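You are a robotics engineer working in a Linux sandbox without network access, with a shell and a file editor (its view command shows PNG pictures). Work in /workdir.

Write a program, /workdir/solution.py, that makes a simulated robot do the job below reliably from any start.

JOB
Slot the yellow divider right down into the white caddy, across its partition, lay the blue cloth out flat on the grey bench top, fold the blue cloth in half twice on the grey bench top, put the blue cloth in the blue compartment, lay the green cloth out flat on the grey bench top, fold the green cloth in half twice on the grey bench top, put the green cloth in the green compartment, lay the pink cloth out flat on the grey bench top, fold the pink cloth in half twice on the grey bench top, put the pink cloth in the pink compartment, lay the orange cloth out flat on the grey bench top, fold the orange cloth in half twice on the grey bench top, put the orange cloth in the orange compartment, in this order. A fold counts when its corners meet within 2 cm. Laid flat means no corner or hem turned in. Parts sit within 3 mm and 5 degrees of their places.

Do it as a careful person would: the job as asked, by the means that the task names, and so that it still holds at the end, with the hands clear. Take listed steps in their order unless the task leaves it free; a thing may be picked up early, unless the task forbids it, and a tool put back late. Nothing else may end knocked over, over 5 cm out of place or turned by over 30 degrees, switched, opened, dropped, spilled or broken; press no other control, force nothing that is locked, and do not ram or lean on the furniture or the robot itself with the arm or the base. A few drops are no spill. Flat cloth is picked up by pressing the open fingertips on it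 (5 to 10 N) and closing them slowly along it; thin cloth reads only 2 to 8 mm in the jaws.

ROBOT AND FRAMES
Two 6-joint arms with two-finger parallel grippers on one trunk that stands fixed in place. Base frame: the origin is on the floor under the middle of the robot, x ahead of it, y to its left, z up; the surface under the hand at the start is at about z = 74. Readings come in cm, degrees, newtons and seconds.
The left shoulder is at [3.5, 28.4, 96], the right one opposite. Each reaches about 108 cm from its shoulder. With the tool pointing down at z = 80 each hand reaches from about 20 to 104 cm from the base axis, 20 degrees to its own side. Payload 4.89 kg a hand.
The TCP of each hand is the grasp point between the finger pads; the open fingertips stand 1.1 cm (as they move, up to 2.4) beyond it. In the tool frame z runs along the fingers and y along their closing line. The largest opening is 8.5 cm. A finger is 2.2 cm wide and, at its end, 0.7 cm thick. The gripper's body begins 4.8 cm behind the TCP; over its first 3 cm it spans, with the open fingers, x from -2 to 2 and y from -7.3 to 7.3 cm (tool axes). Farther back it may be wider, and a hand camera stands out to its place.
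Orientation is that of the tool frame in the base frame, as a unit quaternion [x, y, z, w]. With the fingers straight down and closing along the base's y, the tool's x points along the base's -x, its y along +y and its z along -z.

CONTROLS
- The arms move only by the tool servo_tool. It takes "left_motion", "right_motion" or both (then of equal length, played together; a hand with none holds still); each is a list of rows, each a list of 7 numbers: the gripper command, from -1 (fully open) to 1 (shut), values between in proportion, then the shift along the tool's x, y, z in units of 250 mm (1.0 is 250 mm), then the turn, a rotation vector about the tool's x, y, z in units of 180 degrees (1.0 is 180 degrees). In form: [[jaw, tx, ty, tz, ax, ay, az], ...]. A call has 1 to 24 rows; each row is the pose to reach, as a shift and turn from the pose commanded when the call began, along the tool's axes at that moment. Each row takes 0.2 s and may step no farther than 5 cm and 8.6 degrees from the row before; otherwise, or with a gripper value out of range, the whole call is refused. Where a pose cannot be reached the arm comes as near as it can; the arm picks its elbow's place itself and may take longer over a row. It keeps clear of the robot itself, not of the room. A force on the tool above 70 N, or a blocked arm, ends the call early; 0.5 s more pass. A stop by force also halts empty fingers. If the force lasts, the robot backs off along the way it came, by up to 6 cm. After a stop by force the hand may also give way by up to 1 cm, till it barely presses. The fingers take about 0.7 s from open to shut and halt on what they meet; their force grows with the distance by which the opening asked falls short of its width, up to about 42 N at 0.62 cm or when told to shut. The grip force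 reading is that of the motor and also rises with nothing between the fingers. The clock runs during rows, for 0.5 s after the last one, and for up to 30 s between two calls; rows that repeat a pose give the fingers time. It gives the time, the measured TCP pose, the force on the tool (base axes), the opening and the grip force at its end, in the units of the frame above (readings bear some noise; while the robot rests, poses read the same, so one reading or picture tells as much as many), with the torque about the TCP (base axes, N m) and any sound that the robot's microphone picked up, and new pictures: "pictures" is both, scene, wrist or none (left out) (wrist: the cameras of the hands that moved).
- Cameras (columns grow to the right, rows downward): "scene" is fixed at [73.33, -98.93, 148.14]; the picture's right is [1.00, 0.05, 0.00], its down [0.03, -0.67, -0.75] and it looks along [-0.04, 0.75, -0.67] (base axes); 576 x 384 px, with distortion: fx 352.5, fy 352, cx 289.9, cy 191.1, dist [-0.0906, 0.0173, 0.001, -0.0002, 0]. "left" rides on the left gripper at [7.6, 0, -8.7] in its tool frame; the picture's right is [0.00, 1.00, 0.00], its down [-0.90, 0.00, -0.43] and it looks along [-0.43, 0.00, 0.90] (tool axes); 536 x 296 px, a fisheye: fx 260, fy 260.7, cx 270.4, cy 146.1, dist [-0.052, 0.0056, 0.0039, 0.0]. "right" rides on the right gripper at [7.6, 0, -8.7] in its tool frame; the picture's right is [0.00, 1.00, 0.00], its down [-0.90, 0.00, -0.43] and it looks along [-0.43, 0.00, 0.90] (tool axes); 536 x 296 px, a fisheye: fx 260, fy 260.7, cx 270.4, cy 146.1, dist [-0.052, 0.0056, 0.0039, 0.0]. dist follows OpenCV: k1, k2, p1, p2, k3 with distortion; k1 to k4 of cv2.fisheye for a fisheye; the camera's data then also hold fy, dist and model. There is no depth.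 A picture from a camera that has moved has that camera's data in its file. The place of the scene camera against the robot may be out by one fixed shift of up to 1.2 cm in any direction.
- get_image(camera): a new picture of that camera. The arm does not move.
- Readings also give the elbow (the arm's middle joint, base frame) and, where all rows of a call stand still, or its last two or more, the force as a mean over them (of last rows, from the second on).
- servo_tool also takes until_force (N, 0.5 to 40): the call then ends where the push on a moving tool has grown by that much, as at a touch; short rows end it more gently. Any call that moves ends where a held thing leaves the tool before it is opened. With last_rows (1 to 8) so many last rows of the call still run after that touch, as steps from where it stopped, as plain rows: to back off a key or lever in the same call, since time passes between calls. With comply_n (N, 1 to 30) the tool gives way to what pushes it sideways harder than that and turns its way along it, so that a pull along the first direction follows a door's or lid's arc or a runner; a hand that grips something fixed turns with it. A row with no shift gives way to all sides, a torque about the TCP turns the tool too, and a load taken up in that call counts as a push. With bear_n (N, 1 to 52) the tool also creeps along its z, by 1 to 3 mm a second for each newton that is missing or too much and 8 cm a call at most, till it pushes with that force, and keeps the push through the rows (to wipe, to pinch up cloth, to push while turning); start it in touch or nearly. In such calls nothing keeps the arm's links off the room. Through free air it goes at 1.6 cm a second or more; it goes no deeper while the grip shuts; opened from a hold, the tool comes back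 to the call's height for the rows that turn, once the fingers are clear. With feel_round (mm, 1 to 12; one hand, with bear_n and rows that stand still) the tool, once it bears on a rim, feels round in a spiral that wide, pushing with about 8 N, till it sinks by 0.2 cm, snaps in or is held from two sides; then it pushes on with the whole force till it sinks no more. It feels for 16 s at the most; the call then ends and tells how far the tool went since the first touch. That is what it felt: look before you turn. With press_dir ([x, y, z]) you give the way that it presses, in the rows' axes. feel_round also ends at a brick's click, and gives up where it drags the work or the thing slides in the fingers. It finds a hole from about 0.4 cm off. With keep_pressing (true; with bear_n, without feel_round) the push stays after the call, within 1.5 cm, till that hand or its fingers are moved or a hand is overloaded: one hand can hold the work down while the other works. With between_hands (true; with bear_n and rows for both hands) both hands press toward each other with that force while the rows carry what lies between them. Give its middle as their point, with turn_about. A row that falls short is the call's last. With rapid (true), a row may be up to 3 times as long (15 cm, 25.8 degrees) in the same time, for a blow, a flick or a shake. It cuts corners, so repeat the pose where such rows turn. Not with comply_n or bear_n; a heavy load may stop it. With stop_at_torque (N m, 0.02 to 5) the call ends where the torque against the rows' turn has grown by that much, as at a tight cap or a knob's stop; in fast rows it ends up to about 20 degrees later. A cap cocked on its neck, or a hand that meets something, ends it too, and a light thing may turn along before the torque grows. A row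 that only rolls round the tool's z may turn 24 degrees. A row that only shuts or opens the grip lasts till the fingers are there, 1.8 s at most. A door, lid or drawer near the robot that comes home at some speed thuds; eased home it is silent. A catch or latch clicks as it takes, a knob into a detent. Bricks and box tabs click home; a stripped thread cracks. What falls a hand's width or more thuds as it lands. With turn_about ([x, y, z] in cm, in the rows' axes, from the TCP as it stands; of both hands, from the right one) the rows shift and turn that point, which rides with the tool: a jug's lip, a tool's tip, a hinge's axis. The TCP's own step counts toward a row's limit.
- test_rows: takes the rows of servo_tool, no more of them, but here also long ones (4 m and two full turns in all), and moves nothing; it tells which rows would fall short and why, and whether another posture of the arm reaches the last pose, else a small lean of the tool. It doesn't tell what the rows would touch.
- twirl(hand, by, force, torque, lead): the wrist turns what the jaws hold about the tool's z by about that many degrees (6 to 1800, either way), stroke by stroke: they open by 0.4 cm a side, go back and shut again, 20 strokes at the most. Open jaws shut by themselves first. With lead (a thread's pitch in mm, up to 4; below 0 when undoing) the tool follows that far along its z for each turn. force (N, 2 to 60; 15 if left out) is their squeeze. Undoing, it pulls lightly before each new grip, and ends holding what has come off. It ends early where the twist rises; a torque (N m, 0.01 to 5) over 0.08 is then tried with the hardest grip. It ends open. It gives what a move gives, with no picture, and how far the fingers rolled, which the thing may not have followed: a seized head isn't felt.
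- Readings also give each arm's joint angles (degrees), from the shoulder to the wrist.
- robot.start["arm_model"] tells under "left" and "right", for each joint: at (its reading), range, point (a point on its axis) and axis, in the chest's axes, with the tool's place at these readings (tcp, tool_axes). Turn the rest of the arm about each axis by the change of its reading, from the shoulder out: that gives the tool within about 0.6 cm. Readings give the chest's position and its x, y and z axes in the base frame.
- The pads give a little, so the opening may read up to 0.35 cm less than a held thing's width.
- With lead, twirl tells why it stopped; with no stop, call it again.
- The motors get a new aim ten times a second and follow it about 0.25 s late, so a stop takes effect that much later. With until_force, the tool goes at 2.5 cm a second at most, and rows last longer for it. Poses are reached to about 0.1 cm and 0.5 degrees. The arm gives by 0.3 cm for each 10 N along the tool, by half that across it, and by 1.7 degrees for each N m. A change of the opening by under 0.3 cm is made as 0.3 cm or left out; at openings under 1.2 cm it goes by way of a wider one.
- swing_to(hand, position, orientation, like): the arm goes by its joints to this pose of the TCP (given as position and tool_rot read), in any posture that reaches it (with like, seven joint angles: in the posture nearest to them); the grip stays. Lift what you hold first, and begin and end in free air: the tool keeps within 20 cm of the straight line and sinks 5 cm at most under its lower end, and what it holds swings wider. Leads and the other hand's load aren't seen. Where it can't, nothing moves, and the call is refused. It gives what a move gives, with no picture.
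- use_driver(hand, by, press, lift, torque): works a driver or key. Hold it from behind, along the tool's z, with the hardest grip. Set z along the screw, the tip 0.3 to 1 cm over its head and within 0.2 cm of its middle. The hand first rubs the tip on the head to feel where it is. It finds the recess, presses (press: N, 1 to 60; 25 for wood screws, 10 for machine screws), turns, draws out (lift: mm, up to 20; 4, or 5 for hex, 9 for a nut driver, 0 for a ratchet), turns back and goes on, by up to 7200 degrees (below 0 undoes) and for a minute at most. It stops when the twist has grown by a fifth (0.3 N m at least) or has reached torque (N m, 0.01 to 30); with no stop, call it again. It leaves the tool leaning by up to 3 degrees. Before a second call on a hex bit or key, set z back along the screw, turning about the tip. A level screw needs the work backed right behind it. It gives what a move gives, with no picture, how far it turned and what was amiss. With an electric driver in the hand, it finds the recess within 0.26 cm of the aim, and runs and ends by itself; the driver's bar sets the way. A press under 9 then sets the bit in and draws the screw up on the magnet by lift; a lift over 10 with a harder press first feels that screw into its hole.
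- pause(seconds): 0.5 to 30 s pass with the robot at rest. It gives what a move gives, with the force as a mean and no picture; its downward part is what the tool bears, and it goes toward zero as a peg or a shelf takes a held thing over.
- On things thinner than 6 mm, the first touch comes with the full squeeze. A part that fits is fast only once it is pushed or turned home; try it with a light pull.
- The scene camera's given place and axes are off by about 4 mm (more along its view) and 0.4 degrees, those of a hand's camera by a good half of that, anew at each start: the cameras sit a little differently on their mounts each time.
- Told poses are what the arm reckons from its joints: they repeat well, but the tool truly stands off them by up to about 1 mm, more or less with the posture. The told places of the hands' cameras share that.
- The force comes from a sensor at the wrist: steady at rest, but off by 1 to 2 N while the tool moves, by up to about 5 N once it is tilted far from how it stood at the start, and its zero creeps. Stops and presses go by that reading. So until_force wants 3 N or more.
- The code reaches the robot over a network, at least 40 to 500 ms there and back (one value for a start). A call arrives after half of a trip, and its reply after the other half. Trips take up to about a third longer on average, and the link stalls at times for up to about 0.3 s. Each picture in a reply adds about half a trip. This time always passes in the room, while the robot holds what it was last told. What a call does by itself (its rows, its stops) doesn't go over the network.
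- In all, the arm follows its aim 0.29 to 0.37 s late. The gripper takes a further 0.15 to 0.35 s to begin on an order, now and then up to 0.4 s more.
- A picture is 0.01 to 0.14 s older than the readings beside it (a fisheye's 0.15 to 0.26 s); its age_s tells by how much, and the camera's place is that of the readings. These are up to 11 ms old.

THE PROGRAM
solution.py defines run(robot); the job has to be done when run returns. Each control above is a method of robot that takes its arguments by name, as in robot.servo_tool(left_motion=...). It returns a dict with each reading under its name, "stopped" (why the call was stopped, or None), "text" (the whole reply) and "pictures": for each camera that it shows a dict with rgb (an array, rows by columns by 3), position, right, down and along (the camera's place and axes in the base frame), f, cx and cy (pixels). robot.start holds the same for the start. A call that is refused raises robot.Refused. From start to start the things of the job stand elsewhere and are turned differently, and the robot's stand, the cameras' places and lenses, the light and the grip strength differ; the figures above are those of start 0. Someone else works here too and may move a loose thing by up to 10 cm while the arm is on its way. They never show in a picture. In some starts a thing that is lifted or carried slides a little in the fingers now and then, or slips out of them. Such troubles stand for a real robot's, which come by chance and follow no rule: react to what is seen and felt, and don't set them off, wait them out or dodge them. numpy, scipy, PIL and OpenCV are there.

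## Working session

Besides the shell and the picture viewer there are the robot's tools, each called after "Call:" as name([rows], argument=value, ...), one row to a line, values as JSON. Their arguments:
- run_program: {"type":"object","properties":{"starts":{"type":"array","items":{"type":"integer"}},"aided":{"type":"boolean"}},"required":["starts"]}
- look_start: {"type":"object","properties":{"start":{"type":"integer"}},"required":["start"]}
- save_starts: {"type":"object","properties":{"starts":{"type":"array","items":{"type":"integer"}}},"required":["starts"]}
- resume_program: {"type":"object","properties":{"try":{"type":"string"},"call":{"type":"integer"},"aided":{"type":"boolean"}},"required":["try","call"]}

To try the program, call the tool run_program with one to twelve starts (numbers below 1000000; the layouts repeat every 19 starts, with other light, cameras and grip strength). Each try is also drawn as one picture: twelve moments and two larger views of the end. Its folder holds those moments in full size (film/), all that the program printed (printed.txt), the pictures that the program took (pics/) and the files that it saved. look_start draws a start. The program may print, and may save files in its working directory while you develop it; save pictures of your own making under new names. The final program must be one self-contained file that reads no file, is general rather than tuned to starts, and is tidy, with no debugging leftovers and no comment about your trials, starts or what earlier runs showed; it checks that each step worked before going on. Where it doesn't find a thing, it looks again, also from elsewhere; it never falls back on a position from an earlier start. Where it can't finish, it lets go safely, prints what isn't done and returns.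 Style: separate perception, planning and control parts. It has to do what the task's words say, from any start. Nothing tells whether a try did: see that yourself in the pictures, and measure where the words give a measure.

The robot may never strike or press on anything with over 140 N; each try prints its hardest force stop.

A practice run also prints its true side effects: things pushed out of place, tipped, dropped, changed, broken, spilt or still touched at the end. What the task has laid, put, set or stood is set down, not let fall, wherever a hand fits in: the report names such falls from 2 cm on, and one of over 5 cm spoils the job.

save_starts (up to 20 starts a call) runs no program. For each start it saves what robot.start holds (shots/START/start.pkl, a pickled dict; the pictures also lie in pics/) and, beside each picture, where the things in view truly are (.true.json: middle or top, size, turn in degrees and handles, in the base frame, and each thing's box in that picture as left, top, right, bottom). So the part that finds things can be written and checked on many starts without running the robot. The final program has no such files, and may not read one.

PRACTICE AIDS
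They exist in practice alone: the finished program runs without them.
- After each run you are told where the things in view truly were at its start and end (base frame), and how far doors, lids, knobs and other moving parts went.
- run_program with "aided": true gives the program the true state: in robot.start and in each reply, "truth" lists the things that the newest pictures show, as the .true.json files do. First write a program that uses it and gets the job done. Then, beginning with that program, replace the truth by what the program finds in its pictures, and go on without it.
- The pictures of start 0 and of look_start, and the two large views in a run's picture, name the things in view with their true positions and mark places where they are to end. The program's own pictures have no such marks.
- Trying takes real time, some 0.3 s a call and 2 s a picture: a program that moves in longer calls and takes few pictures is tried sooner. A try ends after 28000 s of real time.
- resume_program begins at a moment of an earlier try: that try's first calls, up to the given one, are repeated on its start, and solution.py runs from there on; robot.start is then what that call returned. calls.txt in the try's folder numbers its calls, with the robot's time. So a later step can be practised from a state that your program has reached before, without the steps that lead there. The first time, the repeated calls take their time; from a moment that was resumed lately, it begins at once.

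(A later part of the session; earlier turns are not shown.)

```bash
cd /workdir && cat src/p0_head.py src/p2_cloth.py
```

```text
"""Slots the divider into the caddy, then lays out, folds and puts away four cloths.

Parts: geometry, perception, planning, control and the job itself. Units: cm, degrees, newtons.
"""
import contextlib
import itertools
from dataclasses import dataclass, replace
from functools import cached_property

import cv2
import numpy as np
from scipy import ndimage
from scipy.optimize import least_squares
from scipy.spatial.transform import Rotation

HANDS = ("left", "right")
SIDE = {"left": 1.0, "right": -1.0}
OTHER = {"left": "right", "right": "left"}
CLOTHS = ("blue", "green", "pink", "orange")

NOMINAL_BENCH_Z = 74.0
FULL_OPENING = 8.5
LEAST_OPENING = 1.4  # the fingers reach narrower openings only by a slow detour
FINGERTIP = 2.4  # how far the shut fingertips stand beyond the TCP

# The caddy in its own frame, whose x runs along the divider's slot.
CADDY_SIDE, CADDY_HEIGHT, CADDY_FLOOR = 34.0, 4.0, 0.45
LABEL_SIDE = 13.0
LABELS = {"blue": (-8.4, 8.4), "green": (-8.4, -8.4), "pink": (8.4, 8.4), "orange": (8.4, -8.4)}
DIVIDER_SIZE = np.array([33.0, 0.4, 5.2])
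STAND_SIZE = (22.0, 5.0)
CLOTH_SIDE = 25.5


class Trouble(Exception):
    """A step did not go as planned."""


# ======================================================================================
# Geometry
# ======================================================================================

def turn(axis, degrees):
    return Rotation.from_euler(axis, degrees, degrees=True).as_matrix()


def norm(v):
    return np.linalg.norm(v, axis=-1)


def unit(v):
    v = np.asarray(v, float)
    return v / (norm(v)[..., None] + 1e-12)


def heading(v):
    return float(np.degrees(np.arctan2(v[1], v[0])))


def direction(degrees):
    return np.array([np.cos(np.radians(degrees)), np.sin(np.radians(degrees))])


def leftward(v):
    return np.stack([-v[..., 1], v[..., 0]], -1)


def cross(a, b):
    return a[..., 0] * b[..., 1] - a[..., 1] * b[..., 0]


def wrap(angle, period=360.0, about=0.0):
    return (angle - about + period / 2) % period - period / 2 + about


def at_height(xy, z):
    xy = np.asarray(xy, float)[..., :2]
    return np.concatenate([xy, np.full(xy.shape[:-1] + (1,), z)], -1)


def rectangle(centre, yaw, length, width):
    """The corners of a rectangle, anticlockwise."""
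    u = direction(yaw)
    signs = np.array([[1, 1], [-1, 1], [-1, -1], [1, -1]]) / 2
    return np.asarray(centre)[:2] + (signs * [length, width]) @ np.array([u, leftward(u)])


def along_sides(polygon, count):
    """So many evenly spaced points on each side of a polygon."""
    return np.vstack(np.linspace(polygon, np.roll(polygon, -1, 0), count, endpoint=False))


# ---- the cloths and the room on the bench ----------------------------------------------

@dataclass
class Corner:
    """A corner of a cloth's outline."""
    tip: np.ndarray
    ahead: np.ndarray  # the way its side runs, anticlockwise round the cloth
    behind: np.ndarray  # the way its other side runs
    straight: tuple  # how far each of these two sides runs straight
    place: float  # how far along the outline it lies
    promise: float  # how much it looks like one of the cloth's own four corners, lying flat
    pointed: float  # 1 for a right or sharp angle, less for a blunt one


@dataclass
class Hem:
    """A side of a cloth that lies nearly flat."""
    ends: np.ndarray
    outward: np.ndarray
    short: np.ndarray  # at either end, how much of the cloth's length is missing between this side and the opposite one
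    nicks: np.ndarray  # at either end, how much of the corner is missing


class Cloth:
    """A cloth's outline as seen from above."""

    STEP = 0.2

    def __init__(self, outline, top):
        self.top = top
        outline = ndimage.gaussian_filter1d(outline, 1.5, axis=0, mode="wrap")
        run = np.r_[0, np.cumsum(norm(np.roll(outline, -1, 0) - outline))]
        self.perimeter = run[-1]
        places = np.arange(0, self.perimeter, self.STEP)
        self.outline = np.stack([np.interp(places, run[:-1], c, period=self.perimeter) for c in outline.T], -1)
        self.area = area(self.outline)
        self.opened = self.area / CLOTH_SIDE ** 2
        self.middle = centroid(self.outline)
        outward = -leftward(unit(np.roll(self.outline, -2, 0) - np.roll(self.outline, 2, 0)))
        self.whole = bool(top.read(top.seen, self.outline + 0.5 * outward).min() > 0.5)
        beside, beyond = (top.read(top.hsv[..., 2], self.outline + gap * outward) for gap in (0.7, 2.0))
        self.shadow = np.clip(1 - beside / (beyond + 1e-6), 0, 0.3)

    def stretch_of(self, index, start, end):
        """The indices of the outline between two distances from one of its points."""
        return (index + np.round(np.linspace(start, end, int(abs(end - start) / self.STEP) + 1) / self.STEP)
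                ).astype(int) % len(self.outline)

    def corners(self):
        reach = int(1.6 / self.STEP)
        ahead = np.roll(self.outline, -reach, 0) - self.outline
        before = self.outline - np.roll(self.outline, reach, 0)
        bend = np.degrees(np.arctan2(cross(before, ahead), (before * ahead).sum(1)))
        peaks = (bend > 30) & (bend == ndimage.maximum_filter1d(bend, 2 * reach + 1, mode="wrap"))
        return [self.corner_at(index) for index in np.flatnonzero(peaks)]

    def corner_at(self, index):
        lines, straight, roughness = [], [], 0.0
        for sense in (1, -1):
            near = self.outline[self.stretch_of(index, 0.8 * sense, 3.8 * sense)]
            point, way = fit_line(near)
            lines.append((point, way))
            roughness = max(roughness, cross(way, near - point).std())
            far = self.outline[self.stretch_of(index, 0.8 * sense, CLOTH_SIDE * sense)] - point
            astray = abs(cross(way, far)) > 0.25 + 0.08 * (far @ way)
            straight.append(0.8 + self.STEP * np.argmax(np.r_[astray, True]))
        (_, ahead), (_, behind) = lines
        angle = np.degrees(np.arctan2(cross(ahead, behind), ahead @ behind)) % 360
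        tip = crossing(*lines) if 60 < angle < 135 else self.outline[index]
        blunt = norm(tip - self.outline[index])
        shadow = self.shadow[self.stretch_of(index, -4, 4)].mean()
        doubt = (((angle - 90) / 14) ** 2 + (roughness / 0.11) ** 2 + (max(blunt - 0.4, 0) / 0.7) ** 2
                 + (max(shadow - 0.01, 0) / 0.04) ** 2 + (3 / min(straight)) ** 2)
        return Corner(tip if blunt < 1.2 else self.outline[index], ahead, behind, tuple(straight),
                      index * self.STEP, float(1 / (1 + doubt / 3) ** 2), float(np.clip((145 - angle) / 45, 0, 1)))

    @cached_property
    def frame(self):
        """The corners, anticlockwise, of the four straight sides that fit the outline best."""
        box = rectangle(*bounding_box(self.outline))
        sides = []
        for a, b in zip(box, np.roll(box, -1, 0)):
            point, way = a, unit(b - a)
            share = (self.outline - a) @ way / norm(b - a)
            for tolerance in (1.2, 0.5, 0.3):
                near = (abs(cross(way, self.outline - point)) < tolerance) & (abs(share - 0.5) < 0.4)
                if near.sum() * self.STEP > 0.3 * norm(b - a):
                    point, way = fit_line(self.outline[near][np.argsort(share[near])])
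            sides.append((point, way))
        return np.array([crossing(sides[k - 1], sides[k]) for k in range(4)])

    @property
    def sides(self):
        return norm(np.roll(self.frame, -1, 0) - self.frame)

    def dent(self):
        """How far the outline strays from its frame."""
        return max(abs(depth_inside(self.outline, point)) for point in along_sides(self.frame, 12))

    def unevenness(self):
        """By how much the outline falls short of that of a flat cloth; zero or less if nothing is turned in."""
        diagonals = np.ptp(self.outline @ unit(self.frame[:2] - self.frame[2:]).T, axis=0)
        return max(CLOTH_SIDE - 1.0 - self.sides.min(), self.dent() - 1.0, np.sqrt(2) * CLOTH_SIDE - 1.9 - diagonals.min())

    def hems(self):
        for k in range(4):
            a, b, c, d = np.roll(self.frame, -k, 0)
            yield Hem(np.array([a, b]), -leftward(unit(b - a)), np.clip(CLOTH_SIDE - 0.3 - norm([d - a, c - b]), 0, 4),
                      np.array([max(-depth_inside(self.outline, end), 0) for end in (a, b)]))

    def stagger(self, toward):
        """How far apart the layers of a folded cloth end at the corner that lies toward a direction."""
        before, corner, after = np.roll(self.frame, 1 - np.argmax(self.frame @ toward), 0)[:3]
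        near = self.outline[norm(self.outline - corner) < 9]
        ways = unit(corner - before), unit(corner - after)
        tips = [near[np.argmax(near @ (outward + 0.25 * along))] for outward, along in (ways, ways[::-1])]
        return float(norm(tips[0] - tips[1]))

    def first_fold_error(self, crease):
        """By how much the outline falls short of that of a well doubled cloth; zero or less if the corners meet."""
        stagger = max(self.stagger(sense * leftward(crease) - crease) for sense in (1, -1))
        widths, lengths = np.sort(self.sides).reshape(2, 2)
        return max(lengths[1] - CLOTH_SIDE - 0.65, CLOTH_SIDE - 1.5 - lengths[0], widths[1] - CLOTH_SIDE / 2 - 0.75,
                   stagger - 1.4, self.dent() - 1.3)

    def second_fold_error(self, open_corner):
        """The same for a cloth that is folded twice."""
        return max(self.sides.max() - CLOTH_SIDE / 2 - 0.42, self.stagger(open_corner) - 1.5, self.dent() - 1.2)


def fit_line(points):
    """A point on the line through the points, and the way that they run along it."""
    middle = points.mean(0)
    way = np.linalg.svd(points - middle, full_matrices=False)[2][0]
    return middle, way if way @ (points[-1] - points[0]) >= 0 else -way


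def crossing(first, second):
    (p, u), (q, v) = first, second
    return p + u * cross(q - p, v) / cross(u, v)


def find_cloth(view, colour, z, near, ignore=None):
    """The cloth of a colour near a place, or None. What lies in the polygon 'ignore' is left out."""
    top = TopView(view, z, near, 30, 0.12)
    wanted = ~top.filled(ignore) if ignore is not None else True
    core = top.mask(colour) & wanted
    rough = top.outlines(core, 45)
    if not rough:
        return None
    patch = top.filled(rough[0])
    hue, saturation = COLOURS[colour][0], np.median(top.hsv[..., 1][patch & core])
    mask = (abs(wrap(top.hsv[..., 0] - hue)) < COLOURS[colour][1] + 4) & (top.hsv[..., 1] > 0.5 * saturation)
    mask &= ndimage.binary_dilation(patch, iterations=12) & wanted
    return Cloth(top.outlines(ndimage.binary_closing(mask | patch & ndimage.binary_erosion(patch, iterations=4),
                                                     iterations=2), 0)[0], top)


def stowing_error(view, caddy, colour, open_corner):
    """By how much a cloth falls short of lying folded within its compartment. Its outline takes in its label."""
    middle = caddy.to_base([*LABELS[colour], 0.3])
    cloth = find_cloth(view, colour, middle[2], middle)
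    if cloth is None or not label_covered(view, caddy, colour):
        return np.inf
    farthest = abs(caddy.to_own(at_height(cloth.outline, middle[2]))[:, :2] - LABELS[colour]).max()
    return max(farthest - 9.2, cloth.sides.max() - 14.8, cloth.stagger(open_corner) - 1.4)


def places_in_caddy(view, caddy, colour):
    """The places, clear of the caddy's walls, that show a cloth's colour; those off its own label first."""
    places = [place for label in sorted(LABELS, key=lambda label: label == colour) for place in on_label(label, 5)]
    return [caddy.to_base(place) for place in places
            if view.share_of(colour, caddy.to_base(at_height(along_sides(rectangle(place, 0, 3, 3), 3), 0.5))) > 0.8]


class BenchMap:
    """What covers the bench, kept up to date from the pictures."""

    CENTRE, HALF, CELL = (65.0, 0.0), 70, 0.5

    def __init__(self):
        steps = np.arange(int(2 * self.HALF / self.CELL) + 1) * self.CELL - self.HALF
        self.xy = self.CENTRE + np.stack(np.meshgrid(steps, steps, indexing="ij"), -1)
        self.known, self.blocked = np.zeros((2, len(steps), len(steps)), bool)
        self.cloths = {colour: self.known.copy() for colour in CLOTHS}
        self.solids = {}  # the outlines of the caddy and of the divider's stand

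    def cells(self, polygon):
        points = np.round((polygon - self.xy[0, 0]) / self.CELL).astype(np.int32)[:, ::-1]
        return cv2.fillPoly(np.zeros(self.known.shape, np.uint8), [points.copy()], 1) > 0

    def update(self, view, bench_z):
        top = TopView(view, bench_z, self.CENTRE, self.HALF, self.CELL)
        seen = top.seen & (norm(self.xy - view.position[:2]) < view.position[2] - bench_z)
        self.known |= seen
        bare, outside = seen.copy(), ~self.cells(self.solids["caddy"])
        for colour, layer in self.cloths.items():
            cloth = ndimage.binary_opening(top.mask(colour) & outside, iterations=2)
            layer[seen] = ndimage.binary_fill_holes(ndimage.binary_dilation(cloth, iterations=2))[seen]
            bare &= ~layer
        self.blocked[bare] = ((top.hsv[..., 1] > 0.14) | (top.hsv[..., 2] < 0.64))[bare]

    def place_of(self, colour):
        patches, count = ndimage.label(self.cloths[colour])
        sizes = np.bincount(patches.ravel())[1:] * self.CELL ** 2
        return self.xy[patches == 1 + np.argmax(sizes)].mean(0) if count and sizes.max() > 60 else None

    def forget(self, colour):
        self.cloths[colour][:] = False

    def cloths_in(self, polygon):
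        inside = self.cells(polygon)
        return [colour for colour, layer in self.cloths.items() if layer[inside].sum() * self.CELL ** 2 > 25]


class Room:
    """What is in one cloth's way on the bench: other cloths less so than hard things and the bench's end."""

    def __init__(self, bench, colour):
        self.bench = bench
        hard = [ndimage.binary_opening(bench.blocked | ~bench.known, iterations=2), *map(bench.cells, bench.solids.values())]
        soft = [layer for other, layer in bench.cloths.items() if other != colour]
        self.hindrance = np.float32(np.any(soft, 0) + 2.0 * np.any(hard, 0))

    def crowding(self, polygon):
        return self.hindrance[self.bench.cells(polygon)].sum() * self.bench.CELL ** 2

    def is_hard(self, place):
        return self.hindrance[self.bench.cells(rectangle(place, 0, 1, 1))].max(initial=0) > 1

    def fingers_fit(self, place):
        return (self.crowding(rectangle(place, 0, 8, 8)) < 110
                and all(depth_inside(outline, place) < -3.2 for outline in self.bench.solids.values()))
```

```bash
cd /workdir && cat src/p3_plan.py src/p5_control.py; cat src/dev.py src/dev2.py src/dev3.py src/e23.py
```

```text
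# ======================================================================================
# Planning
# ======================================================================================

CAMERA_IN_TOOL = np.array([7.6, 0.0, -8.7])
FINGERTIP_HALF_SIZE = np.array([1.1, 0.7])
FINGER_RISE = 1.3  # how far the fingertips draw back as they open


@dataclass(frozen=True)
class Pose:
    """A pose of a hand. At yaw 0 and lean 0 the fingers point down and close along the base's y;
    a positive lean swings them away from the hand's camera."""
    position: np.ndarray
    yaw: float = 0.0
    lean: float = 0.0
    opening: float = FULL_OPENING
    roll: float = 0.0

    @property
    def axes(self):
        return turn("ZYX", [self.yaw, -self.lean, self.roll]) @ np.diag([-1.0, 1.0, -1.0])

    @property
    def xy(self):
        return self.position[:2]

    @property
    def tips(self):
        return self.position + (FINGERTIP - FINGER_RISE * (self.opening / FULL_OPENING) ** 2) * self.axes[:, 2]

    def but(self, **changes):
        return replace(self, **changes)

    def at(self, xy=None, z=None):
        return self.but(position=at_height(self.xy if xy is None else xy, self.position[2] if z is None else z))

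    def raised(self, by):
        return self.at(z=self.position[2] + by)

    def toward(self, other, share):
        return Pose(*(a + share * (b - a) for a, b in zip(vars(self).values(), vars(other).values())))


def touching(xy, z, yaw, opening=0.0, tilt=(0.0, 0.0)):
    """The pose that has the fingertips over a place and their lowest edge at a height.

    'tilt' points the way that the wrist leans; its length is the angle.
    """
    pose = Pose(at_height(xy, z), yaw, -direction(yaw) @ tilt, opening, -leftward(direction(yaw)) @ tilt)
    edge = abs(pose.axes[2, :2]) @ (FINGERTIP_HALF_SIZE + [0, opening / 2])
    return pose.but(position=2 * pose.position - pose.tips).raised(edge)


def viewpoint(xy, z, yaw=0.0, lean=-14.0):
    """The pose that puts the hand's camera over a place, which then shows clear of the fingers."""
    pose = Pose(at_height(xy, z), yaw, lean)
    return pose.but(position=pose.position - pose.axes @ CAMERA_IN_TOOL)


class Reach:
    """A simple model of the two arms: what they reach and how near they come to each other."""

    def __init__(self, start):
        self.bench_z = NOMINAL_BENCH_Z
        self.base = {}
        for hand in HANDS:
            model = start["arm_model"][hand]
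            joints = np.array(model["point"]) + start["chest position"]
            tcp = np.array(model["tcp"]) + start["chest position"]
            sideways = np.array(model["axis"][1])
            in_plane = joints - np.outer(joints @ sideways, sideways)
            self.base[hand] = joints[0]
            self.length = norm(in_plane[3] - in_plane[1]) + norm(in_plane[4] - in_plane[3])
            self.offset = abs((joints[5] - joints[0]) @ sideways)
            self.hand_length = abs((joints[5] - tcp) @ model["axis"][6])
            self.wrist_length = abs((joints[6] - joints[5]) @ model["axis"][5])

    def wrist(self, pose):
        return pose.position - self.hand_length * pose.axes[:, 2]

    def bearing(self, hand, xy):
        """The heading of the arm's plane; the hand can turn nearly half a turn either way from it."""
        ray = np.asarray(xy)[:2] - self.base[hand][:2]
        return heading(ray) + SIDE[hand] * np.degrees(np.arcsin(min(1.0, self.offset / norm(ray))))

    def spare(self, hand, pose):
        """How much of the arm's length is left over in this pose."""
        ray = self.wrist(pose) - self.base[hand]
        forward = np.sqrt(max(norm(ray[:2]) ** 2 - self.offset ** 2, 0.0)) - self.wrist_length
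        return self.length - np.hypot(forward, ray[2])

    def reaches(self, hand, pose):
        wrist = self.wrist(pose)
        return (wrist[0] > self.base[hand][0] + 16.5 and self.spare(hand, pose) > 2.5
                and abs(pose.yaw - self.bearing(hand, wrist)) < 165)

    def allows(self, *stages):
        return all(all(self.reaches(*item) for item in poses.items()) and self.gap(self.with_rests(poses)) > 1.5
                   for poses in stages)

    def passes(self, first, last):
        """Whether the arms keep clear of each other on the straight way between two pairs of poses."""
        least = min(3.3, self.gap(first), max(self.gap(last), 1.5)) - 0.3
        return all(self.gap({hand: first[hand].toward(last[hand], share) for hand in HANDS}) > least
                   for share in np.linspace(0.1, 1, 10))

    def drawn_in(self, hand, pose):
        """The pose, moved toward the arm's base as far as it takes to reach it with ease."""
        for _ in range(60):
            if self.spare(hand, pose) > 4:
                break
            pose = pose.at(pose.xy + unit(self.base[hand][:2] - pose.xy))
        return pose

    def balls(self, hand, pose):
        """Middles and radii of balls that cover the hand, its camera, the wrist and the forearm."""
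        wrist = self.wrist(pose)
        forward = at_height(direction(self.bearing(hand, wrist)), 0)
        outward = SIDE[hand] * at_height(leftward(forward), 0)
        bend = wrist - self.wrist_length * forward
        spread = 2.0 + pose.opening / 3
        in_tool = [(0, pose.opening / 2, 0), (0, -pose.opening / 2, 0), (0, spread, -6), (0, -spread, -6),
                   CAMERA_IN_TOOL, (0, 0, -12), (0, 0, -18)]
        on_arm = [wrist, (wrist + bend) / 2, bend, bend + 6 * outward]
        on_arm += [bend + self.offset * outward - back * forward for back in (0, 8, 16)]
        middles = np.vstack([pose.position + np.array(in_tool) @ pose.axes.T, on_arm])
        return middles, np.array([2.0, 2.0, 2.8, 2.8, 3.2, 4.8, 4.8] + [5.0] * len(on_arm))

    def gap(self, poses):
        """The least distance between the two arms."""
        (a, radii_a), (b, radii_b) = (self.balls(hand, poses[hand]) for hand in HANDS)
        return float((norm(a[:, None] - b) - radii_a[:, None] - radii_b).min())

    def rest(self, hand, yaw=0.0):
        """A pose out of the way of the other hand and of its camera."""
        return Pose(at_height(self.base[hand][:2] + [40.0, SIDE[hand] * 8.0], self.bench_z + 30),
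                    float(np.clip(yaw, -120, 120)))

    def with_rests(self, poses, now=None):
        return {hand: poses.get(hand) or self.rest(hand, now[hand].yaw if now else 0.0) for hand in HANDS}

    def route(self, now, goals):
        """The stages that take the hands to goals, over the things on the bench and round each other."""
        goals = self.with_rests(goals, now)
        clear = self.bench_z + FINGERTIP + 7
        first, last = ({hand: pose.at(z=max(pose.position[2], clear)) for hand, pose in poses.items()}
                       for poses in (now, goals))
        ways = [[]] + [[{**first, hand: last[hand]}] for hand in HANDS]
        for hand in HANDS:
            aside = self.rest(hand, first[hand].yaw)
            ways.append([{**first, hand: aside}, {**last, hand: aside}])
        apart = [self.with_rests({}, poses) for poses in (first, last)]
        via = next((via for via in ways if all(map(self.passes, [first] + via, via + [last]))), apart)
        stages = [first]
        for stage in (*via, last):
            midway = {hand: stages[-1][hand].toward(stage[hand], 0.5) for hand in HANDS}
            if min(self.spare(*item) for item in midway.items()) < 2.5:
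                stages.append({hand: self.drawn_in(hand, pose) for hand, pose in midway.items()})
            stages.append(stage)
        return stages + [goals]

    def lookout(self, hand, xy, z, yaw):
        """The pose, turned as little as may be from a yaw, from which a hand looks down on a place."""
        wished = [viewpoint(xy, z, angle) for angle in range(-120, 121, 30)]
        options = [(self.drawn_in(hand, pose), pose) for pose in wished]
        return min(((norm(pose.xy - wish.xy) + abs(pose.yaw - yaw) / 30, pose) for pose, wish in options
                    if self.allows({hand: pose})), key=lambda option: option[0], default=(np.inf, None))


# ======================================================================================
# Control
# ======================================================================================

class Arms:
    """Moves the hands through poses of the base frame, and takes pictures."""

    MOST_ROWS = 24

    def __init__(self, robot):
        self.robot = robot
        self.reply = robot.start
        self.opening = {hand: self.width(hand) if self.width(hand) > 1.0 else 0.0 for hand in HANDS}
        self.tint = {}
        self.mount_error = {}

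    def width(self, hand):
        return min(self.reply[f"{hand}_gripper_width"], FULL_OPENING)

    def pose(self, hand):
        axes = Rotation.from_quat(self.reply[f"{hand}_tool_rot"]).as_matrix()
        yaw, pitch, roll = Rotation.from_matrix(axes @ np.diag([-1.0, 1.0, -1.0])).as_euler("ZYX", degrees=True)
        joints = self.reply[f"{hand}_joint angles"]
        yaw = wrap(yaw, about=SIDE[hand] * (joints[-1] - joints[0]))
        return Pose(np.array(self.reply[f"{hand}_position"], float), yaw, -pitch, self.opening[hand], roll)

    def poses(self, hands=HANDS):
        return {hand: self.pose(hand) for hand in hands}

    def view_of(self, camera, picture):
        if camera not in self.tint:
            self.tint[camera] = View.tint_of(picture)
        return View(picture, self.tint[camera], self.mount_error.get(camera))

    def look(self, camera):
        return self.view_of(camera, self.robot.get_image(camera=camera)["pictures"][camera])

    def jaw_command(self, opening):
        return 1 - 2 * np.clip(opening, LEAST_OPENING, FULL_OPENING) / FULL_OPENING if opening > 0.01 else 1.0

    def rows(self, paths):
        """The controls' arguments for equally long lists of poses, one row for each."""
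        motions = {}
        for hand, now in self.poses(paths).items():
            rows, turned = motions.setdefault(f"{hand}_motion", []), np.zeros(3)
            for pose in paths[hand]:
                short = Rotation.from_matrix(now.axes.T @ pose.axes).as_rotvec() / np.pi
                long = short - 2 * unit(short)
                turned = short if norm(short - turned) <= norm(long - turned) else long
                shift = now.axes.T @ (pose.position - now.position) / 25.0
                rows.append(np.r_[self.jaw_command(pose.opening), shift, turned].tolist())
        return motions

    def paths(self, stages, step, step_turn=8.0):
        """Divides the straight ways between stages into rows. Each stage gives poses for the same hands."""
        paths = {hand: [pose] for hand, pose in self.poses(stages[0]).items()}
        for stage in stages:
            legs = {hand: (paths[hand][-1], stage[hand]) for hand in paths}
            count = int(np.ceil(max(max(norm(b.position - a.position) / step, 1,
                                        np.hypot(abs(b.yaw - a.yaw) + abs(b.roll - a.roll), b.lean - a.lean) / step_turn)
                                    for a, b in legs.values())))
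            for hand, (a, b) in legs.items():
                paths[hand] += [a.toward(b, (row + 1) / count) for row in range(count)]
        return {hand: path[1:] for hand, path in paths.items()}

    def can_follow(self, stages):
        """Asks the robot whether the arms would get through the stages."""
        paths = {hand: path[:self.MOST_ROWS] for hand, path in self.paths(stages, 100, 120).items()}
        try:
            reply = self.robot.test_rows(**self.rows(paths))
        except self.robot.Refused:
            return True
        return not any(f"{hand} hand would fall short" in reply for hand in HANDS)

    def play(self, paths, **options):
        """Plays equally long lists of poses. Gives why it stopped, or None."""
        try:
            self.reply = self.robot.servo_tool(**self.rows(paths), **options)
        except self.robot.Refused as refusal:
            raise Trouble(f"a move was refused ({refusal})") from refusal
        for hand, path in paths.items():
            self.opening[hand] = path[-1].opening
        return self.reply["stopped"]

    def move(self, stages, step=4.5, **options):
        """Moves hands together along straight lines through stages. Gives why it stopped, or None."""
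        paths = self.paths(stages, step)
        while any(paths.values()):
            part = {hand: path[:self.MOST_ROWS] for hand, path in paths.items()}
            stopped, done = self.play(part, **options), self.MOST_ROWS
            if stopped and "left the tool" in stopped and any(self.opening[hand] > 0 for hand in part):
                done = int(np.argmin(sum(norm([pose.position for pose in path] - self.pose(hand).position)
                                         for hand, path in part.items())))
            elif stopped:
                return stopped
            elif "bear_n" not in options and not self.arrive({hand: path[-1] for hand, path in part.items()}, step):
                return "a hand fell short of its goal"
            paths = {hand: path[done:] for hand, path in paths.items()}
        return None

    def is_at(self, hand, goal):
        now = self.pose(hand)
        return norm(now.position - goal.position) < 1.0 and abs(now.yaw - goal.yaw) + abs(now.lean - goal.lean) < 5

    def arrive(self, goals, step):
        """Whether the hands are at their goals, or get there at a second go."""
        if not all(self.is_at(*item) for item in goals.items()):
            self.play({hand: path[:self.MOST_ROWS] for hand, path in self.paths([goals] * 2, step).items()})
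        return all(self.is_at(*item) for item in goals.items())

    def follow(self, stages, **options):
        """A move that has to reach its end."""
        stopped = self.move(stages, **options)
        if stopped:
            raise Trouble(stopped)

    def shut(self, hands, rows=3, **options):
        """Shuts the fingers in even steps, with the hands at rest."""
        return self.play({hand: [now.but(opening=width) for width in
                                 (*np.linspace(now.opening, LEAST_OPENING, rows), 0.0, 0.0)]
                          for hand, now in self.poses(hands).items()}, **options)

    def open(self, hands, opening):
        self.play({hand: [now.but(opening=opening)] * 2 for hand, now in self.poses(hands).items()})



# ---- dev only
import time as _time, pickle as _pickle, traceback as _tb
_LOG = open("log.txt", "w"); _T0 = _time.time(); TRUTH = {}; _N = [0]
def print(*x):
    _LOG.write(" ".join(map(str, x)) + "\n"); _LOG.flush()
np.set_printoptions(precision=2, suppress=True, linewidth=200)
def which(robot):
    x, y, _ = TRUTH["white cloth caddy"]["centre"]; return round(x - 64), round(y + 42)
def _note(r):
    t = r.get("truth")
    if t:
        for x in (t.get("things") if isinstance(t, dict) else t): TRUTH[x["name"]] = x
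class Stop(BaseException): pass
CAP = [1800]
class Spy:
    def __init__(s, robot):
        s._r = robot; s.start = robot.start; s.Refused = robot.Refused; _note(robot.start); s.last = robot.start
    def __getattr__(s, name):
        def call(**kw):
            if _time.time() - _T0 > CAP[0] and name == "test_rows": raise Stop
            _N[0] += 1
            r = getattr(s._r, name)(**kw); _note(r)
            who = ">".join(f.name for f in _tb.extract_stack()[-7:-1] if f.name not in ("play", "move", "go", "<module>", "_run_code", "_run_module_as_main", "run", "wrapped"))
            if name == "get_image":
                p = r["pictures"][kw["camera"]]
                _pickle.dump(dict(pic=p, cam=kw["camera"], truth=dict(TRUTH), who=who), open(f"v{_N[0]:04d}.pkl", "wb"))
                print(f"  #{_N[0]} {who} {kw['camera']}")
            elif name == "test_rows": print(f"  #{_N[0]} test", max(map(len, kw.values())), r["text"][:300].replace("\n", " | "))
            elif "clock" in r:
                hs = [h for h in HANDS if h + "_motion" in kw]
                extra = [e for e in r["text"].split("chest axes")[-1].split("\n")[1:] if not e.startswith("truth")]
                print(f"  #{_N[0]} {_time.time()-_T0:.0f}s t={r['clock']} {who}", *[f"| {h[0]} {r[h+'_position']} F{r.get(h+'_mean force', r[h+'_contact_force'])} w{r[h+'_gripper_width']} g{r[h+'_grip_force']}" for h in hs], *([">>", extra] if extra else []))
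            return r
        return call
def show(name):
    t = TRUTH.get(name)
    if t: print("TRUE", name, *([t["own_corners"], t["lies_open"], t["top_z"]] if "own_corners" in t else [t["centre"], t["yaw"], t.get("tilt")]))
def dist(name):
    t = TRUTH.get(name + " cloth")
    if not t or "own_corners" not in t: return "?"
    c = np.array(t["own_corners"]); return f"{[round(float(norm(c[i, :2] - c[j, :2])), 1) for i, j in ((0, 1), (1, 2), (2, 3), (3, 0), (0, 2), (1, 3))]} {(c[:, 2] - 74).round(1)} {t['lies_open']} top{round(t['top_z'] - 74, 1)}".replace(",", "")
def _after(cls, name, f):
    o = getattr(cls, name)
    def wrapped(self, *a, **k):
        r = None
        try: r = o(self, *a, **k); return r
        finally: f(self, r, *a)
    setattr(cls, name, wrapped)
def _seen(self, c, colour, height, thickness, *a):
    head = "SEE", _N[0], colour, thickness, "|", f"t{self.arms.reply['clock']:.0f}"
    if c is None: print("VAR NOCLOTH")
    elif thickness < 0.3 and c.opened < 0.78: print(*head, round(c.opened, 2))
    else: print(*head, f"u{c.unevenness():.2f}" if thickness < 0.3 else f"{c.sides.round(1)} d{c.dent():.1f}", "| T", dist(colour))
_after(Lookout, "see_cloth", _seen)
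_LOOK = [0]
_after(Arms, "look", lambda *a: _LOOK.__setitem__(0, _N[0]))
def _chosen(self, p, *a):
    if p is None: return
    f = lambda g: [(h[0], *[round(float(x), 1) for x in (*q.tips[:2], q.yaw, q.lean)]) for h, q in g.items()]
    if isinstance(p, Stroking): print("PLAN", _LOOK[0], repr(f(p.at(0, 0, 0, 1.5))), "|", "st" + "/".join(f"{heading(t.way):.0f}" for t in p.tracks))
    else: print("PLAN", _LOOK[0], repr(f(p.grips)), "|", len(p.grips), f"way{heading(p.track.way):.0f} ", f"t{p.tilt}" * (p.tilt not in (0, 40)), f"d{p.drag}" * (p.drag == 4))
_after(Hands, "choose", _chosen)
_after(Hands, "pinch", lambda self, r, poses: print("W", [self.arms.width(h) for h in poses]))
_after(Hands, "clamp", lambda self, r, c, *a: print("W", [self.arms.width(h) for h in c.yaws]))
_after(Hands, "stretch", lambda self, r, p: r and print("SPAN", round(r.track.span)))
_after(Hands, "slot", lambda self, r, *a: print("VAR SLOT", r and round(r, 2), self.arms.reply["clock"]))
_after(DividerStep, "feel_in_slot", lambda self, r: (print("FELT", r and (r.position, round(r.dip, 2))), show("yellow divider")))
_after(Cloth, "first_fold_error", lambda self, r, w: print(f"E{r:.2f}"))
_after(Cloth, "second_fold_error", lambda self, r, w: print(f"E{r:.2f} st{self.stagger(w):.1f}"))
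_se = stowing_error
def stowing_error(view, caddy, colour, w):
    r = _se(view, caddy, colour, w); print("SEE", _N[0], colour, 1.0, f"| E{r:.2f} | T", dist(colour)); return r
def label_in_place(view, caddy, colour):
    print(f"L{view.share_of(colour, caddy.to_base(along_sides(on_label(colour, LABEL_SIDE - 1.6), 10))):.2f}"); return True
_run = run
def run(robot):
    try: _run(Spy(robot))
    except Stop: print("VAR STOP")
    except Exception: print("VAR", _tb.format_exc()[-700:])
LAY = {}
def corners_of(colour): return np.array(TRUTH[colour + " cloth"]["own_corners"])
def note_sides(colour, plan, k):
    if colour + " cloth" not in TRUTH: return
    h, g = next(iter(plan.grips.items())); way = direction(heading(plan.track.way) - plan.track.yaws[h] + g.yaw)
    LAY[k] = (corners_of(colour)[:, :2] - np.mean([p.tips[:2] for p in plan.grips.values()], 0)) @ way
    LAY["z"] = corners_of(colour)[:, 2] - 74
def order(): return np.argsort([{(0, 0): 0, (1, 0): 1, (1, 1): 2, (0, 1): 3}[int(a > 0), int(b > 0)] for a, b in zip(LAY[1], LAY[2])])
def fmt(v): return "[" + " ".join(f"{x:.1f}" for x in v) + "]"
def layers(colour, way):
    c = corners_of(colour)[order()]; m = np.array(TRUTH[colour + " cloth"]["centre"]); q = c[:, :2] - c[0, :2]
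    lat = leftward(way) * np.sign((c[:, :2].mean(0) - m[:2]) @ leftward(way))
    return f"MAX {norm(c[:, None, :2] - c[:, :2]).max():.1f} long{fmt(-q[1:] @ way)} lat{fmt(q[1:] @ lat)} z{fmt(c[:, 2] - 74)}"
_AM = {'left': {'at': [10.23, 14.58, 0.0, 92.03, 106.61, 90.01, 10.23], 'range': [[-170.0, 170.0], [-95.0, 112.0], [0.0, 0.0], [2.0, 164.0], [-66.0, 273.0], [-170.0, 170.0], [-175.0, 175.0]], 'point': [[6.0, 42.0, 0.0], [3.55, 28.42, 0.0], [3.55, 28.42, 0.0], [16.41, 39.41, 41.13], [53.37, 32.74, 29.92], [51.12, 20.24, 29.92], [60.96, 18.47, 19.92]], 'axis': [[0.0, 0.0, -1.0], [0.1776, 0.9841, 0.0], [0.0, 0.0, 0.0], [0.1776, 0.9841, 0.0], [-0.1776, -0.9841, 0.0], [0.9841, -0.1776, -0.0001], [0.0001, -0.0003, 1.0]], 'slides': [False, False, False, False, False, False, False], 'tcp': [60.96, 18.47, 5.72], 'tool_axes': [[-1.0, 0.0, 0.0001], [0.0, 1.0, 0.0003], [-0.0001, 0.0003, -1.0]]}, 'right': {'at': [-4.86, -7.1, 0.0, 104.7, 97.55, 89.95, -4.87], 'range': [[-170.0, 170.0], [-95.0, 112.0], [0.0, 0.0], [2.0, 164.0], [-66.0, 273.0], [-170.0, 170.0], [-175.0, 175.0]], 'point': [[6.0, -42.0, 0.0], [7.17, -28.25, 0.0], [7.17, -28.25, 0.0], [0.83, -40.86, 42.17], [39.54, -44.15, 36.98], [40.62, -31.49, 36.98], [50.57, -32.33, 26.98]], 'axis': [[0.0, 0.0, 1.0], [0.0846, 0.9964, 0.0], [0.0, 0.0, 0.0], [0.0846, 0.9964, 0.0], [-0.0846, -0.9964, 0.0], [-0.9964, 0.0846, 0.0009], [-0.0009, 0.0009, -1.0]], 'slides': [False, False, False, False, False, False, False], 'tcp': [50.56, -32.32, 12.77], 'tool_axes': [[-1.0, -0.0003, 0.0009], [-0.0003, 1.0, 0.0009], [-0.0009, 0.0009, -1.0]]}}
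def resumed(robot):
    robot = Spy(robot); robot.start = dict(robot.start)
    robot.start.setdefault("arm_model", _AM)
    lo = Lookout(Hands(Arms(robot), Reach(robot.start))); lo.arms.look("scene")
    lo.note_caddy(Placed(at_height(np.array(TRUTH["grey bench top"]["top"]) - [6, 29.3, 0], 74.37), 0.0)); lo.reach.bench_z = 73.92
    lo.bench.solids["stand"] = rectangle(lo.caddy.position + [0, 21, 0], 0, *STAND_SIZE)
    return lo
OFFS = [(0,0),(0,5),(-5,0),(-15,0),(-10,0),(0,10),(5,0),(-10,5),(0,-5),(5,5),(-10,-5),(5,-10)]
def prelude(robot):
    lo = Lookout(Hands(Arms(robot), Reach(robot.start))); lo.survey()
    lo.bench.solids["stand"] = rectangle(lo.caddy.position + [0, 21, 0], 0, 34, 5)
    s = ClothStep(lo, "blue"); s.moves = iter(range(6)); s.leeway = 5
    s.near = np.array(TRUTH["blue cloth"]["centre"][:2])
    return lo, s
def first(s):
    H = s.hands
    c = s.lay_flat()
    spot = s.spot(); plan = H.choose(p for p in first_folds(c, spot, s.room(), s.laid) if -125 < heading(p.track.way) < -55); note_sides(s.colour, plan, 1)
    H.fold(plan); s.note_laid(spot, plan)
    return s.see(42, 0.4)
_un = Cloth.unevenness
Cloth.unevenness = lambda self: _un(self) - 0.3 * (_un(self) > 0)
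def report(s, tag, open_corner, *more):
    cloth = s.see(30, 0.7); e = cloth.second_fold_error(open_corner)
    print("\nRES", tag, _N[0], *more, layers("blue", s.laid), f"E{e:.1f}", "top", round(TRUTH["blue cloth"]["top_z"] - 74, 1)); return cloth
def run(robot):
    try: trial(Spy(robot))
    except Stop: print("VAR STOP")
    except Exception: print("RES", _tb.format_exc()[-130:].replace("\n", " "))
def layers(colour, way):
    c = corners_of(colour)[order()][[1, 0, 3, 2]]; m = np.array(TRUTH[colour + " cloth"]["centre"]); q = c[:3, :2] - c[3, :2]
    lat = leftward(way) * np.sign((c[:, :2].mean(0) - m[:2]) @ leftward(way))
    return f"M {norm(c[:, None, :2] - c[:, :2]).max():.1f} {norm(c[:, None] - c).max():.1f} {fmt(q @ way)}{fmt(q @ lat)} z{fmt(c[:, 2] - 74)}"
def trial(robot):
    lo, s = prelude(robot); H, A = s.hands, s.arms
    k = OFFS.index(which(robot)); dz = (0.4, 0.52, 0.65)[k % 3]
    doubled = first(s); z = s.reach.bench_z
    f = H.choose(second_folds(doubled, z, s.room())); e = f.track.way; LAY[2] = (corners_of("blue")[:, :2] - doubled.middle) @ e
    open_corner = unit(e - s.laid); oh = min(HANDS, key=lambda h: f.grips[h].xy @ s.laid)
    H.clamp(f.edge); A.follow(f.ascent(s.reach), step=2.7); w = f"{A.width(oh):.2f}/{A.width(OTHER[oh]):.2f}"; H.lay(f, 1.6); H.stroke(f.smoothing())
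    s.note_laid(doubled.middle + 6.4 * e, f)
    cloth = report(s, "F", open_corner, f"T{f.tilt}", w)
    goal = Placed(lo.caddy.to_base([*LABELS["blue"], 0]), lo.caddy.yaw)
    plan = H.choose(stowings(cloth, open_corner, goal, s.reach)); (hand,) = plan.grips
    for dz in (dz, dz + 0.12):
        H.clamp(plan.edge, dz); A.follow([plan.edge.at(-2.5, 4.5)] * 2, step=2); A.look(hand); c = corners_of("blue")[order()][[1, 0, 3, 2]] - A.pose(hand).tips
        _pickle.dump((plan.edge.origin, plan.edge.way, c), open(f"edge{_N[0]}.pk", "wb"))
        print("\nRES     c", _N[0], round(dz, 2), A.width(hand), fmt(c[:, :2] @ plan.edge.way), fmt(c[:, 2]))
        if c[:, 2].min() > -2: break
        A.follow([plan.edge.at(0, 1.5), plan.edge.at(0.3, 0.7)], step=2); A.open([hand], 1.6); A.move([plan.edge.at(2.8, 0.9, 0, 5.6)], step=0.5)
    A.follow(plan.ascent(s.reach), step=2.7); A.look(hand); w = A.width(hand); H.lay(plan, 1.6); A.look(hand)
    at = lambda: (fmt(np.array(TRUTH["blue cloth"]["centre"][:2] - goal.position[:2]) @ np.array([plan.track.way, leftward(plan.track.way)]).T), round(TRUTH["blue cloth"]["top_z"] - 74, 1))
    before = layers("blue", plan.turned(e))[:10], at()
    H.stroke(plan.smoothing()); view = lo.look_down(goal.position[:2], 30)
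    print("\nRES    ", *before, _N[0], layers("blue", plan.turned(e)), *at(), f"E{_se(view, lo.caddy, 'blue', plan.turned(open_corner)):.1f}")
```

```bash
cd /workdir && grep -n -i -E "force|stopp|>>" runs/035_start215/log.txt | head -20; echo; cat lg.sh rr.sh; ls runs/035_start215 | head -50; cat runs/035_start215/printed.txt | tail
```

```text
13:  #13 36s t=26.4 trial>prelude>survey>feel | r [55.67, -23.78, 76.79] F[-0.6, 0.1, -0.3] w0.0 g33.5 >> ["stopped in row 7 (right hand): the force on the tool changed by as much as was asked; the commanded pose now lies on the row's line, as far along as the tool got"]
26:  #23 135s t=61.2 spread>spread>stretch | l [80.71, 21.23, 100.49] F[-0.3, -2.8, -0.7] w0.2 g41.9 | r [80.76, 1.9, 100.5] F[-0.7, 1.8, -0.4] w0.2 g41.9 >> ["stopped in row 20 (right hand): the force on the tool changed by as much as was asked; the commanded pose now lies on the row's line, as far along as the tool got"]
78:  #61 421s t=152.4 trial>clamp | r [43.4, 9.32, 76.38] F[-5.7, -0.4, 0.5] w2.93 g1.1 >> ['stops so far: 1, the hardest at 104 N', 'stopped in row 2 (right hand): the force on the tool passed its limit at 104 N (the readings are from after the stop); the commanded pose is now the measured one']
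79:  #62 429s t=154.5 trial>clamp | r [42.71, 9.42, 76.51] F[-13.8, -4.0, 22.4] w1.44 g13.7 >> ['stops so far: 2, the hardest at 104 N', 'stopped in row 4 (right hand): the force on the tool passed its limit at 86 N (the readings are from after the stop); the commanded pose is now the measured one']
81:  #63 440s t=156.6 trial>follow | r [50.37, 7.85, 80.8] F[-0.5, -0.1, -0.6] w0.41 g41.7 >> ['stops so far: 2, the hardest at 104 N']
85:  #65 470s t=162.6 trial>follow | r [65.09, -33.3, 98.94] F[-0.4, -0.8, -0.4] w0.41 g41.7 >> ['stops so far: 2, the hardest at 104 N']
87:  #67 494s t=166.7 trial>lay>follow | r [51.55, -19.77, 77.88] F[0.6, -1.1, -0.1] w0.36 g42.3 >> ['stops so far: 2, the hardest at 104 N']
88:  #68 501s t=168.4 trial>lay>open | r [51.54, -19.77, 77.89] F[0.36, -1.12, -0.03] w1.55 g0.0 >> ['stops so far: 2, the hardest at 104 N']
89:  #69 506s t=169.7 trial>lay | r [49.95, -18.07, 80.24] F[0.2, -1.4, -1.0] w1.55 g0.0 >> ['stops so far: 2, the hardest at 104 N']
91:  #71 511s t=172.9 trial>stroke>travel>follow | r [54.13, -22.27, 77.57] F[-2.0, -1.2, 0.1] w1.55 g0.1 >> ['stops so far: 2, the hardest at 104 N']
92:  #72 527s t=176.4 trial>stroke>follow | r [52.14, -20.27, 76.74] F[0.6, -0.3, 3.0] w6.01 g1.5 >> ['stops so far: 2, the hardest at 104 N']
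93:  #73 533s t=178.7 trial>look_down>look_from | r [60.27, -21.14, 93.55] F[-1.77, 1.58, 0.07] w8.48 g0.1 >> ['stops so far: 2, the hardest at 104 N']

#!/bin/bash
awk -v a=$2 -v b=$3 '{n=substr($1,2)+0} /^  #/ && n>=a && n<=b && $2!="test"' runs/$1/log.txt | sed 's/ [0-9]*s t=/ /; s/[a-z_]*>\([a-z_]\)/\1/g; s/ g[0-9.]*//g; s/, / /g' | cut -c1-${4:-170}
#!/bin/bash
for d in runs/$1_*; do echo -n "${d: -3} "; grep -h "^RES" $d/log.txt | sed -E "s/[(),']//g" | cut -c5-200; done
calls.txt
edge64.pk
film
film.png
log.txt
pics
printed.txt
solution.py
v0001.pkl
v0003.pkl
v0005.pkl
v0007.pkl
v0009.pkl
v0011.pkl
v0016.pkl
v0028.pkl
v0033.pkl
v0043.pkl
v0057.pkl
v0064.pkl
v0066.pkl
v0070.pkl
v0074.pkl
```

```bash
cd /workdir && cat src/p1_percep.py | sed -n 1,200p
```

```text
# ======================================================================================
# Perception
# ======================================================================================

# Hue, hue tolerance, least saturation and least brightness of each colour, with the bench balanced to white.
COLOURS = {"blue": (222, 17, 0.3, 0.42), "green": (135, 35, 0.17, 0.17), "pink": (336, 22, 0.17, 0.25),
           "orange": (17, 13, 0.33, 0.3), "yellow": (43, 11, 0.38, 0.17)}


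class View:
    """One picture together with the model of its camera."""

    def __init__(self, picture, tint, mount_error=None):
        self.data = picture
        self.place(np.zeros(6) if mount_error is None else mount_error)
        rgb = picture["rgb"].astype(np.float32) / np.float32(tint)
        hsv = cv2.cvtColor(cv2.GaussianBlur(rgb, (0, 0), 1.0), cv2.COLOR_RGB2HSV)
        grey = hsv[..., 2][hsv[..., 1] < 0.12]
        self.rgb = rgb / np.float32(max(np.percentile(grey, 90), 40.0) if grey.size else 180.0)

    @staticmethod
    def tint_of(picture):
        """The camera's colour cast, taken from the bright colourless surfaces."""
        rgb = cv2.GaussianBlur(picture["rgb"].astype(np.float32), (0, 0), 1.5).reshape(-1, 3)
        pale = rgb[(np.ptp(rgb, axis=1) < 0.28 * rgb.max(1)) & (rgb.max(1) < 250)]
        bright = pale[pale.sum(1) >= np.percentile(pale.sum(1), 80)]
        return np.median(bright / bright.mean(1, keepdims=True), axis=0)

    def place(self, mount_error):
        """Sets the camera's pose: the told one, shifted and turned in the camera's own axes."""
        axes = np.array([self.data[key] for key in ("right", "down", "along")], float)
        self.position = np.asarray(self.data["position"], float) + mount_error[:3] @ axes
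        self.axes = Rotation.from_rotvec(mount_error[3:], degrees=True).as_matrix() @ axes

    def project(self, points):
        d = self.data
        k = d["dist"]
        q = (np.asarray(points, float) - self.position) @ self.axes.T
        radius = np.hypot(q[..., 0], q[..., 1]) + 1e-9
        angle = np.arctan2(radius, q[..., 2])
        if d["model"] == "fisheye":
            bent = angle * np.polyval([k[3], k[2], k[1], k[0], 1], angle ** 2)
        else:
            plain = np.tan(np.minimum(angle, 1.2))
            bent = plain * np.polyval([k[4], k[1], k[0], 1], plain ** 2)
        return q[..., :2] * (bent / radius)[..., None] * [d["f"], d["fy"]] + [d["cx"], d["cy"]]

    def sees(self, pixels, margin=2):
        rows, columns = self.rgb.shape[:2]
        inside = np.all((pixels >= margin) & (pixels <= [columns - 1 - margin, rows - 1 - margin]), -1)
        if self.data["model"] == "fisheye":
            inside &= norm(pixels - [self.data["cx"], self.data["cy"]]) < columns / 2 - 8
        return inside

    def behind_fingers(self, pixels):
        """Which pixels of a hand's camera the wide open fingers cover."""
        u, v = np.moveaxis((pixels - [self.data["cx"], self.data["cy"]]) / self.data["f"], -1, 0)
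        covered = (v > 0.5) | (v > 0.13) & (abs(u) > 0.28) & (abs(u) < 0.25 + 1.8 * v)
        return covered & (self.data["model"] == "fisheye")

    def sample(self, pixels):
        pixels = pixels.astype(np.float32)
        return cv2.remap(self.rgb, pixels[..., 0], pixels[..., 1], cv2.INTER_LINEAR)

    def share_of(self, colour, points):
        """How many of the points that are in view show a colour."""
        pixels = self.project(points)
        pixels = pixels[self.sees(pixels)]
        return has_colour(cv2.cvtColor(self.sample(pixels[None]), cv2.COLOR_RGB2HSV), colour).mean() if len(pixels) else 0


def has_colour(hsv, colour):
    hue, tolerance, saturation, brightness = COLOURS[colour]
    return (abs(wrap(hsv[..., 0] - hue)) < tolerance) & (hsv[..., 1] > saturation) & (hsv[..., 2] > brightness)


class TopView:
    """A picture redrawn on a level plane; the first index runs along x, the second along y."""

    def __init__(self, view, z, centre, half, cell):
        self.cell = cell
        self.origin = np.asarray(centre, float)[:2] - half
        steps = np.arange(int(round(2 * half / cell)) + 1) * cell
        self.xy = self.origin + np.stack(np.meshgrid(steps, steps, indexing="ij"), -1)
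        pixels = view.project(at_height(self.xy, z))
        self.seen = view.sees(pixels) & ~view.behind_fingers(pixels)
        self.rgb = cv2.GaussianBlur(view.sample(pixels), (0, 0), 0.8) * view.sees(pixels)[..., None]
        self.hsv = cv2.cvtColor(self.rgb, cv2.COLOR_RGB2HSV)

    def mask(self, colour):
        return has_colour(self.hsv, colour)

    def read(self, layer, points):
        index = np.moveaxis((np.asarray(points) - self.origin) / self.cell, -1, 0)
        return ndimage.map_coordinates(layer.astype(np.float32), index, order=1)

    def filled(self, polygon):
        points = np.round((polygon - self.origin) / self.cell).astype(np.int32)[:, ::-1]
        return cv2.fillPoly(np.zeros(self.seen.shape, np.uint8), [points.copy()], 1) > 0

    def outlines(self, mask, least_area):
        """The outlines of a mask's patches in the base frame: anticlockwise, the largest first."""
        contours, _ = cv2.findContours(mask.astype(np.uint8), cv2.RETR_EXTERNAL, cv2.CHAIN_APPROX_NONE)
        found = [self.origin + c[:, 0, ::-1] * self.cell for c in contours
                 if cv2.contourArea(c) * self.cell ** 2 >= least_area]
        return sorted((p if area(p) > 0 else p[::-1] for p in found), key=area, reverse=True)


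def area(polygon):
    return float(cross(polygon, np.roll(polygon, -1, 0)).sum() / 2)


def centroid(polygon):
    following = np.roll(polygon, -1, 0)
    return ((polygon + following) * cross(polygon, following)[:, None]).sum(0) / (6 * area(polygon))


def bounding_box(points):
    """Middle, yaw of the long side, length and width of the smallest rectangle round the points."""
    centre, (a, b), yaw = cv2.minAreaRect(np.asarray(points, np.float32))
    return np.array(centre), (yaw if a >= b else yaw + 90), max(a, b), min(a, b)


def depth_inside(polygon, point):
    return cv2.pointPolygonTest(np.asarray(polygon, np.float32), (float(point[0]), float(point[1])), True)


# ---- the caddy and the divider ---------------------------------------------------------

@dataclass
class Placed:
    """Where a rigid thing is: its reference point, its turn about the vertical and how far its x axis dips."""
    position: np.ndarray
    yaw: float
    dip: float = 0.0

    def to_base(self, points):
        return self.position + np.asarray(points, float) @ turn("ZY", [self.yaw, self.dip]).T

    def to_own(self, points):
        return (np.asarray(points, float) - self.position) @ turn("ZY", [self.yaw, self.dip])


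def spot_caddy(view, bench_z):
    """Finds the caddy roughly from the pattern of its labels; the position is that of its floor."""
    top = TopView(view, bench_z + CADDY_FLOOR, (65, 0), 90, 0.4)
    patches = []
    for colour in LABELS:
        for outline in top.outlines(top.mask(colour), 70):
            middle, _, length, width = bounding_box(outline)
            if 10 < length < 17.5 and width > 8:
                patches.append((colour, middle))
    for count in (4, 3):
        for chosen in itertools.combinations(patches, count):
            if len({colour for colour, _ in chosen}) < count:
                continue
            model = np.array([LABELS[colour] for colour, _ in chosen])
            seen = np.array([middle for _, middle in chosen])
            a, b = model - model.mean(0), seen - seen.mean(0)
            yaw = heading([(a * b).sum(), cross(a, b).sum()])
            offsets = seen - model @ turn("z", yaw)[:2, :2].T
            if norm(offsets - offsets.mean(0)).max() < 2.0:
                return Placed(at_height(offsets.mean(0), bench_z + CADDY_FLOOR), yaw)
    return None


def find_edges(view, points, outward, colour, reach, by_colour):
    """Looks across the expected rim of a coloured thing for the place where it borders on grey.

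    Gives which of the points have such an edge, the edges' pixels and their normals in the picture.
    """
    pixels = view.project(points)
    steps = np.arange(-reach - 4, reach + 4.01, 0.25)
    along = np.array([-1.0, 0.0, 1.0])[:, None, None, None] * leftward(outward)[:, None]
    grid = pixels[:, None] + steps[:, None] * outward[:, None] + along
    rgb = np.mean([view.sample(g) for g in grid], axis=0)
    hsv = cv2.cvtColor(rgb, cv2.COLOR_RGB2HSV)
    coloured = has_colour(hsv, colour)
    grey = (hsv[..., 1] < 0.2) & (hsv[..., 2] > 0.35)
    signal = rgb[..., 1] - rgb[..., 2] if by_colour else -rgb[..., 1]
    found, edges = [], []
    for i in np.flatnonzero(view.sees(grid[1]).all(1)):
        ends = 16 + np.flatnonzero(coloured[i, 16:-17] & ~coloured[i, 17:-16])
        if len(ends) == 0:
            continue
        k = ends[-1]
        if coloured[i, k - 15:k - 3].all() and grey[i, k + 10:k + 16].all():
            inner, outer = signal[i, k - 15:k - 9].mean(), signal[i, k + 10:k + 16].mean()
            if inner - outer > 0.08:
                covered = (signal[i, k - 9:k + 10] - outer) / (inner - outer)
                found.append(i)
                edges.append(pixels[i] + (steps[k - 9] + 0.25 * (covered.sum() - 0.5)) * outward[i])
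    return np.array(found, int), np.reshape(edges, (-1, 2)), outward[found]


def rim_edges(view, placed, rim, colour, reach, by_colour=False):
    """Edge measurements along a closed rim that is given by its corners in a thing's own frame."""
    points, tangents = [], []
    for a, b in zip(rim, np.roll(rim, -1, 0)):
        for t in np.arange(0.7, norm(b - a) - 0.6, 0.5):
```

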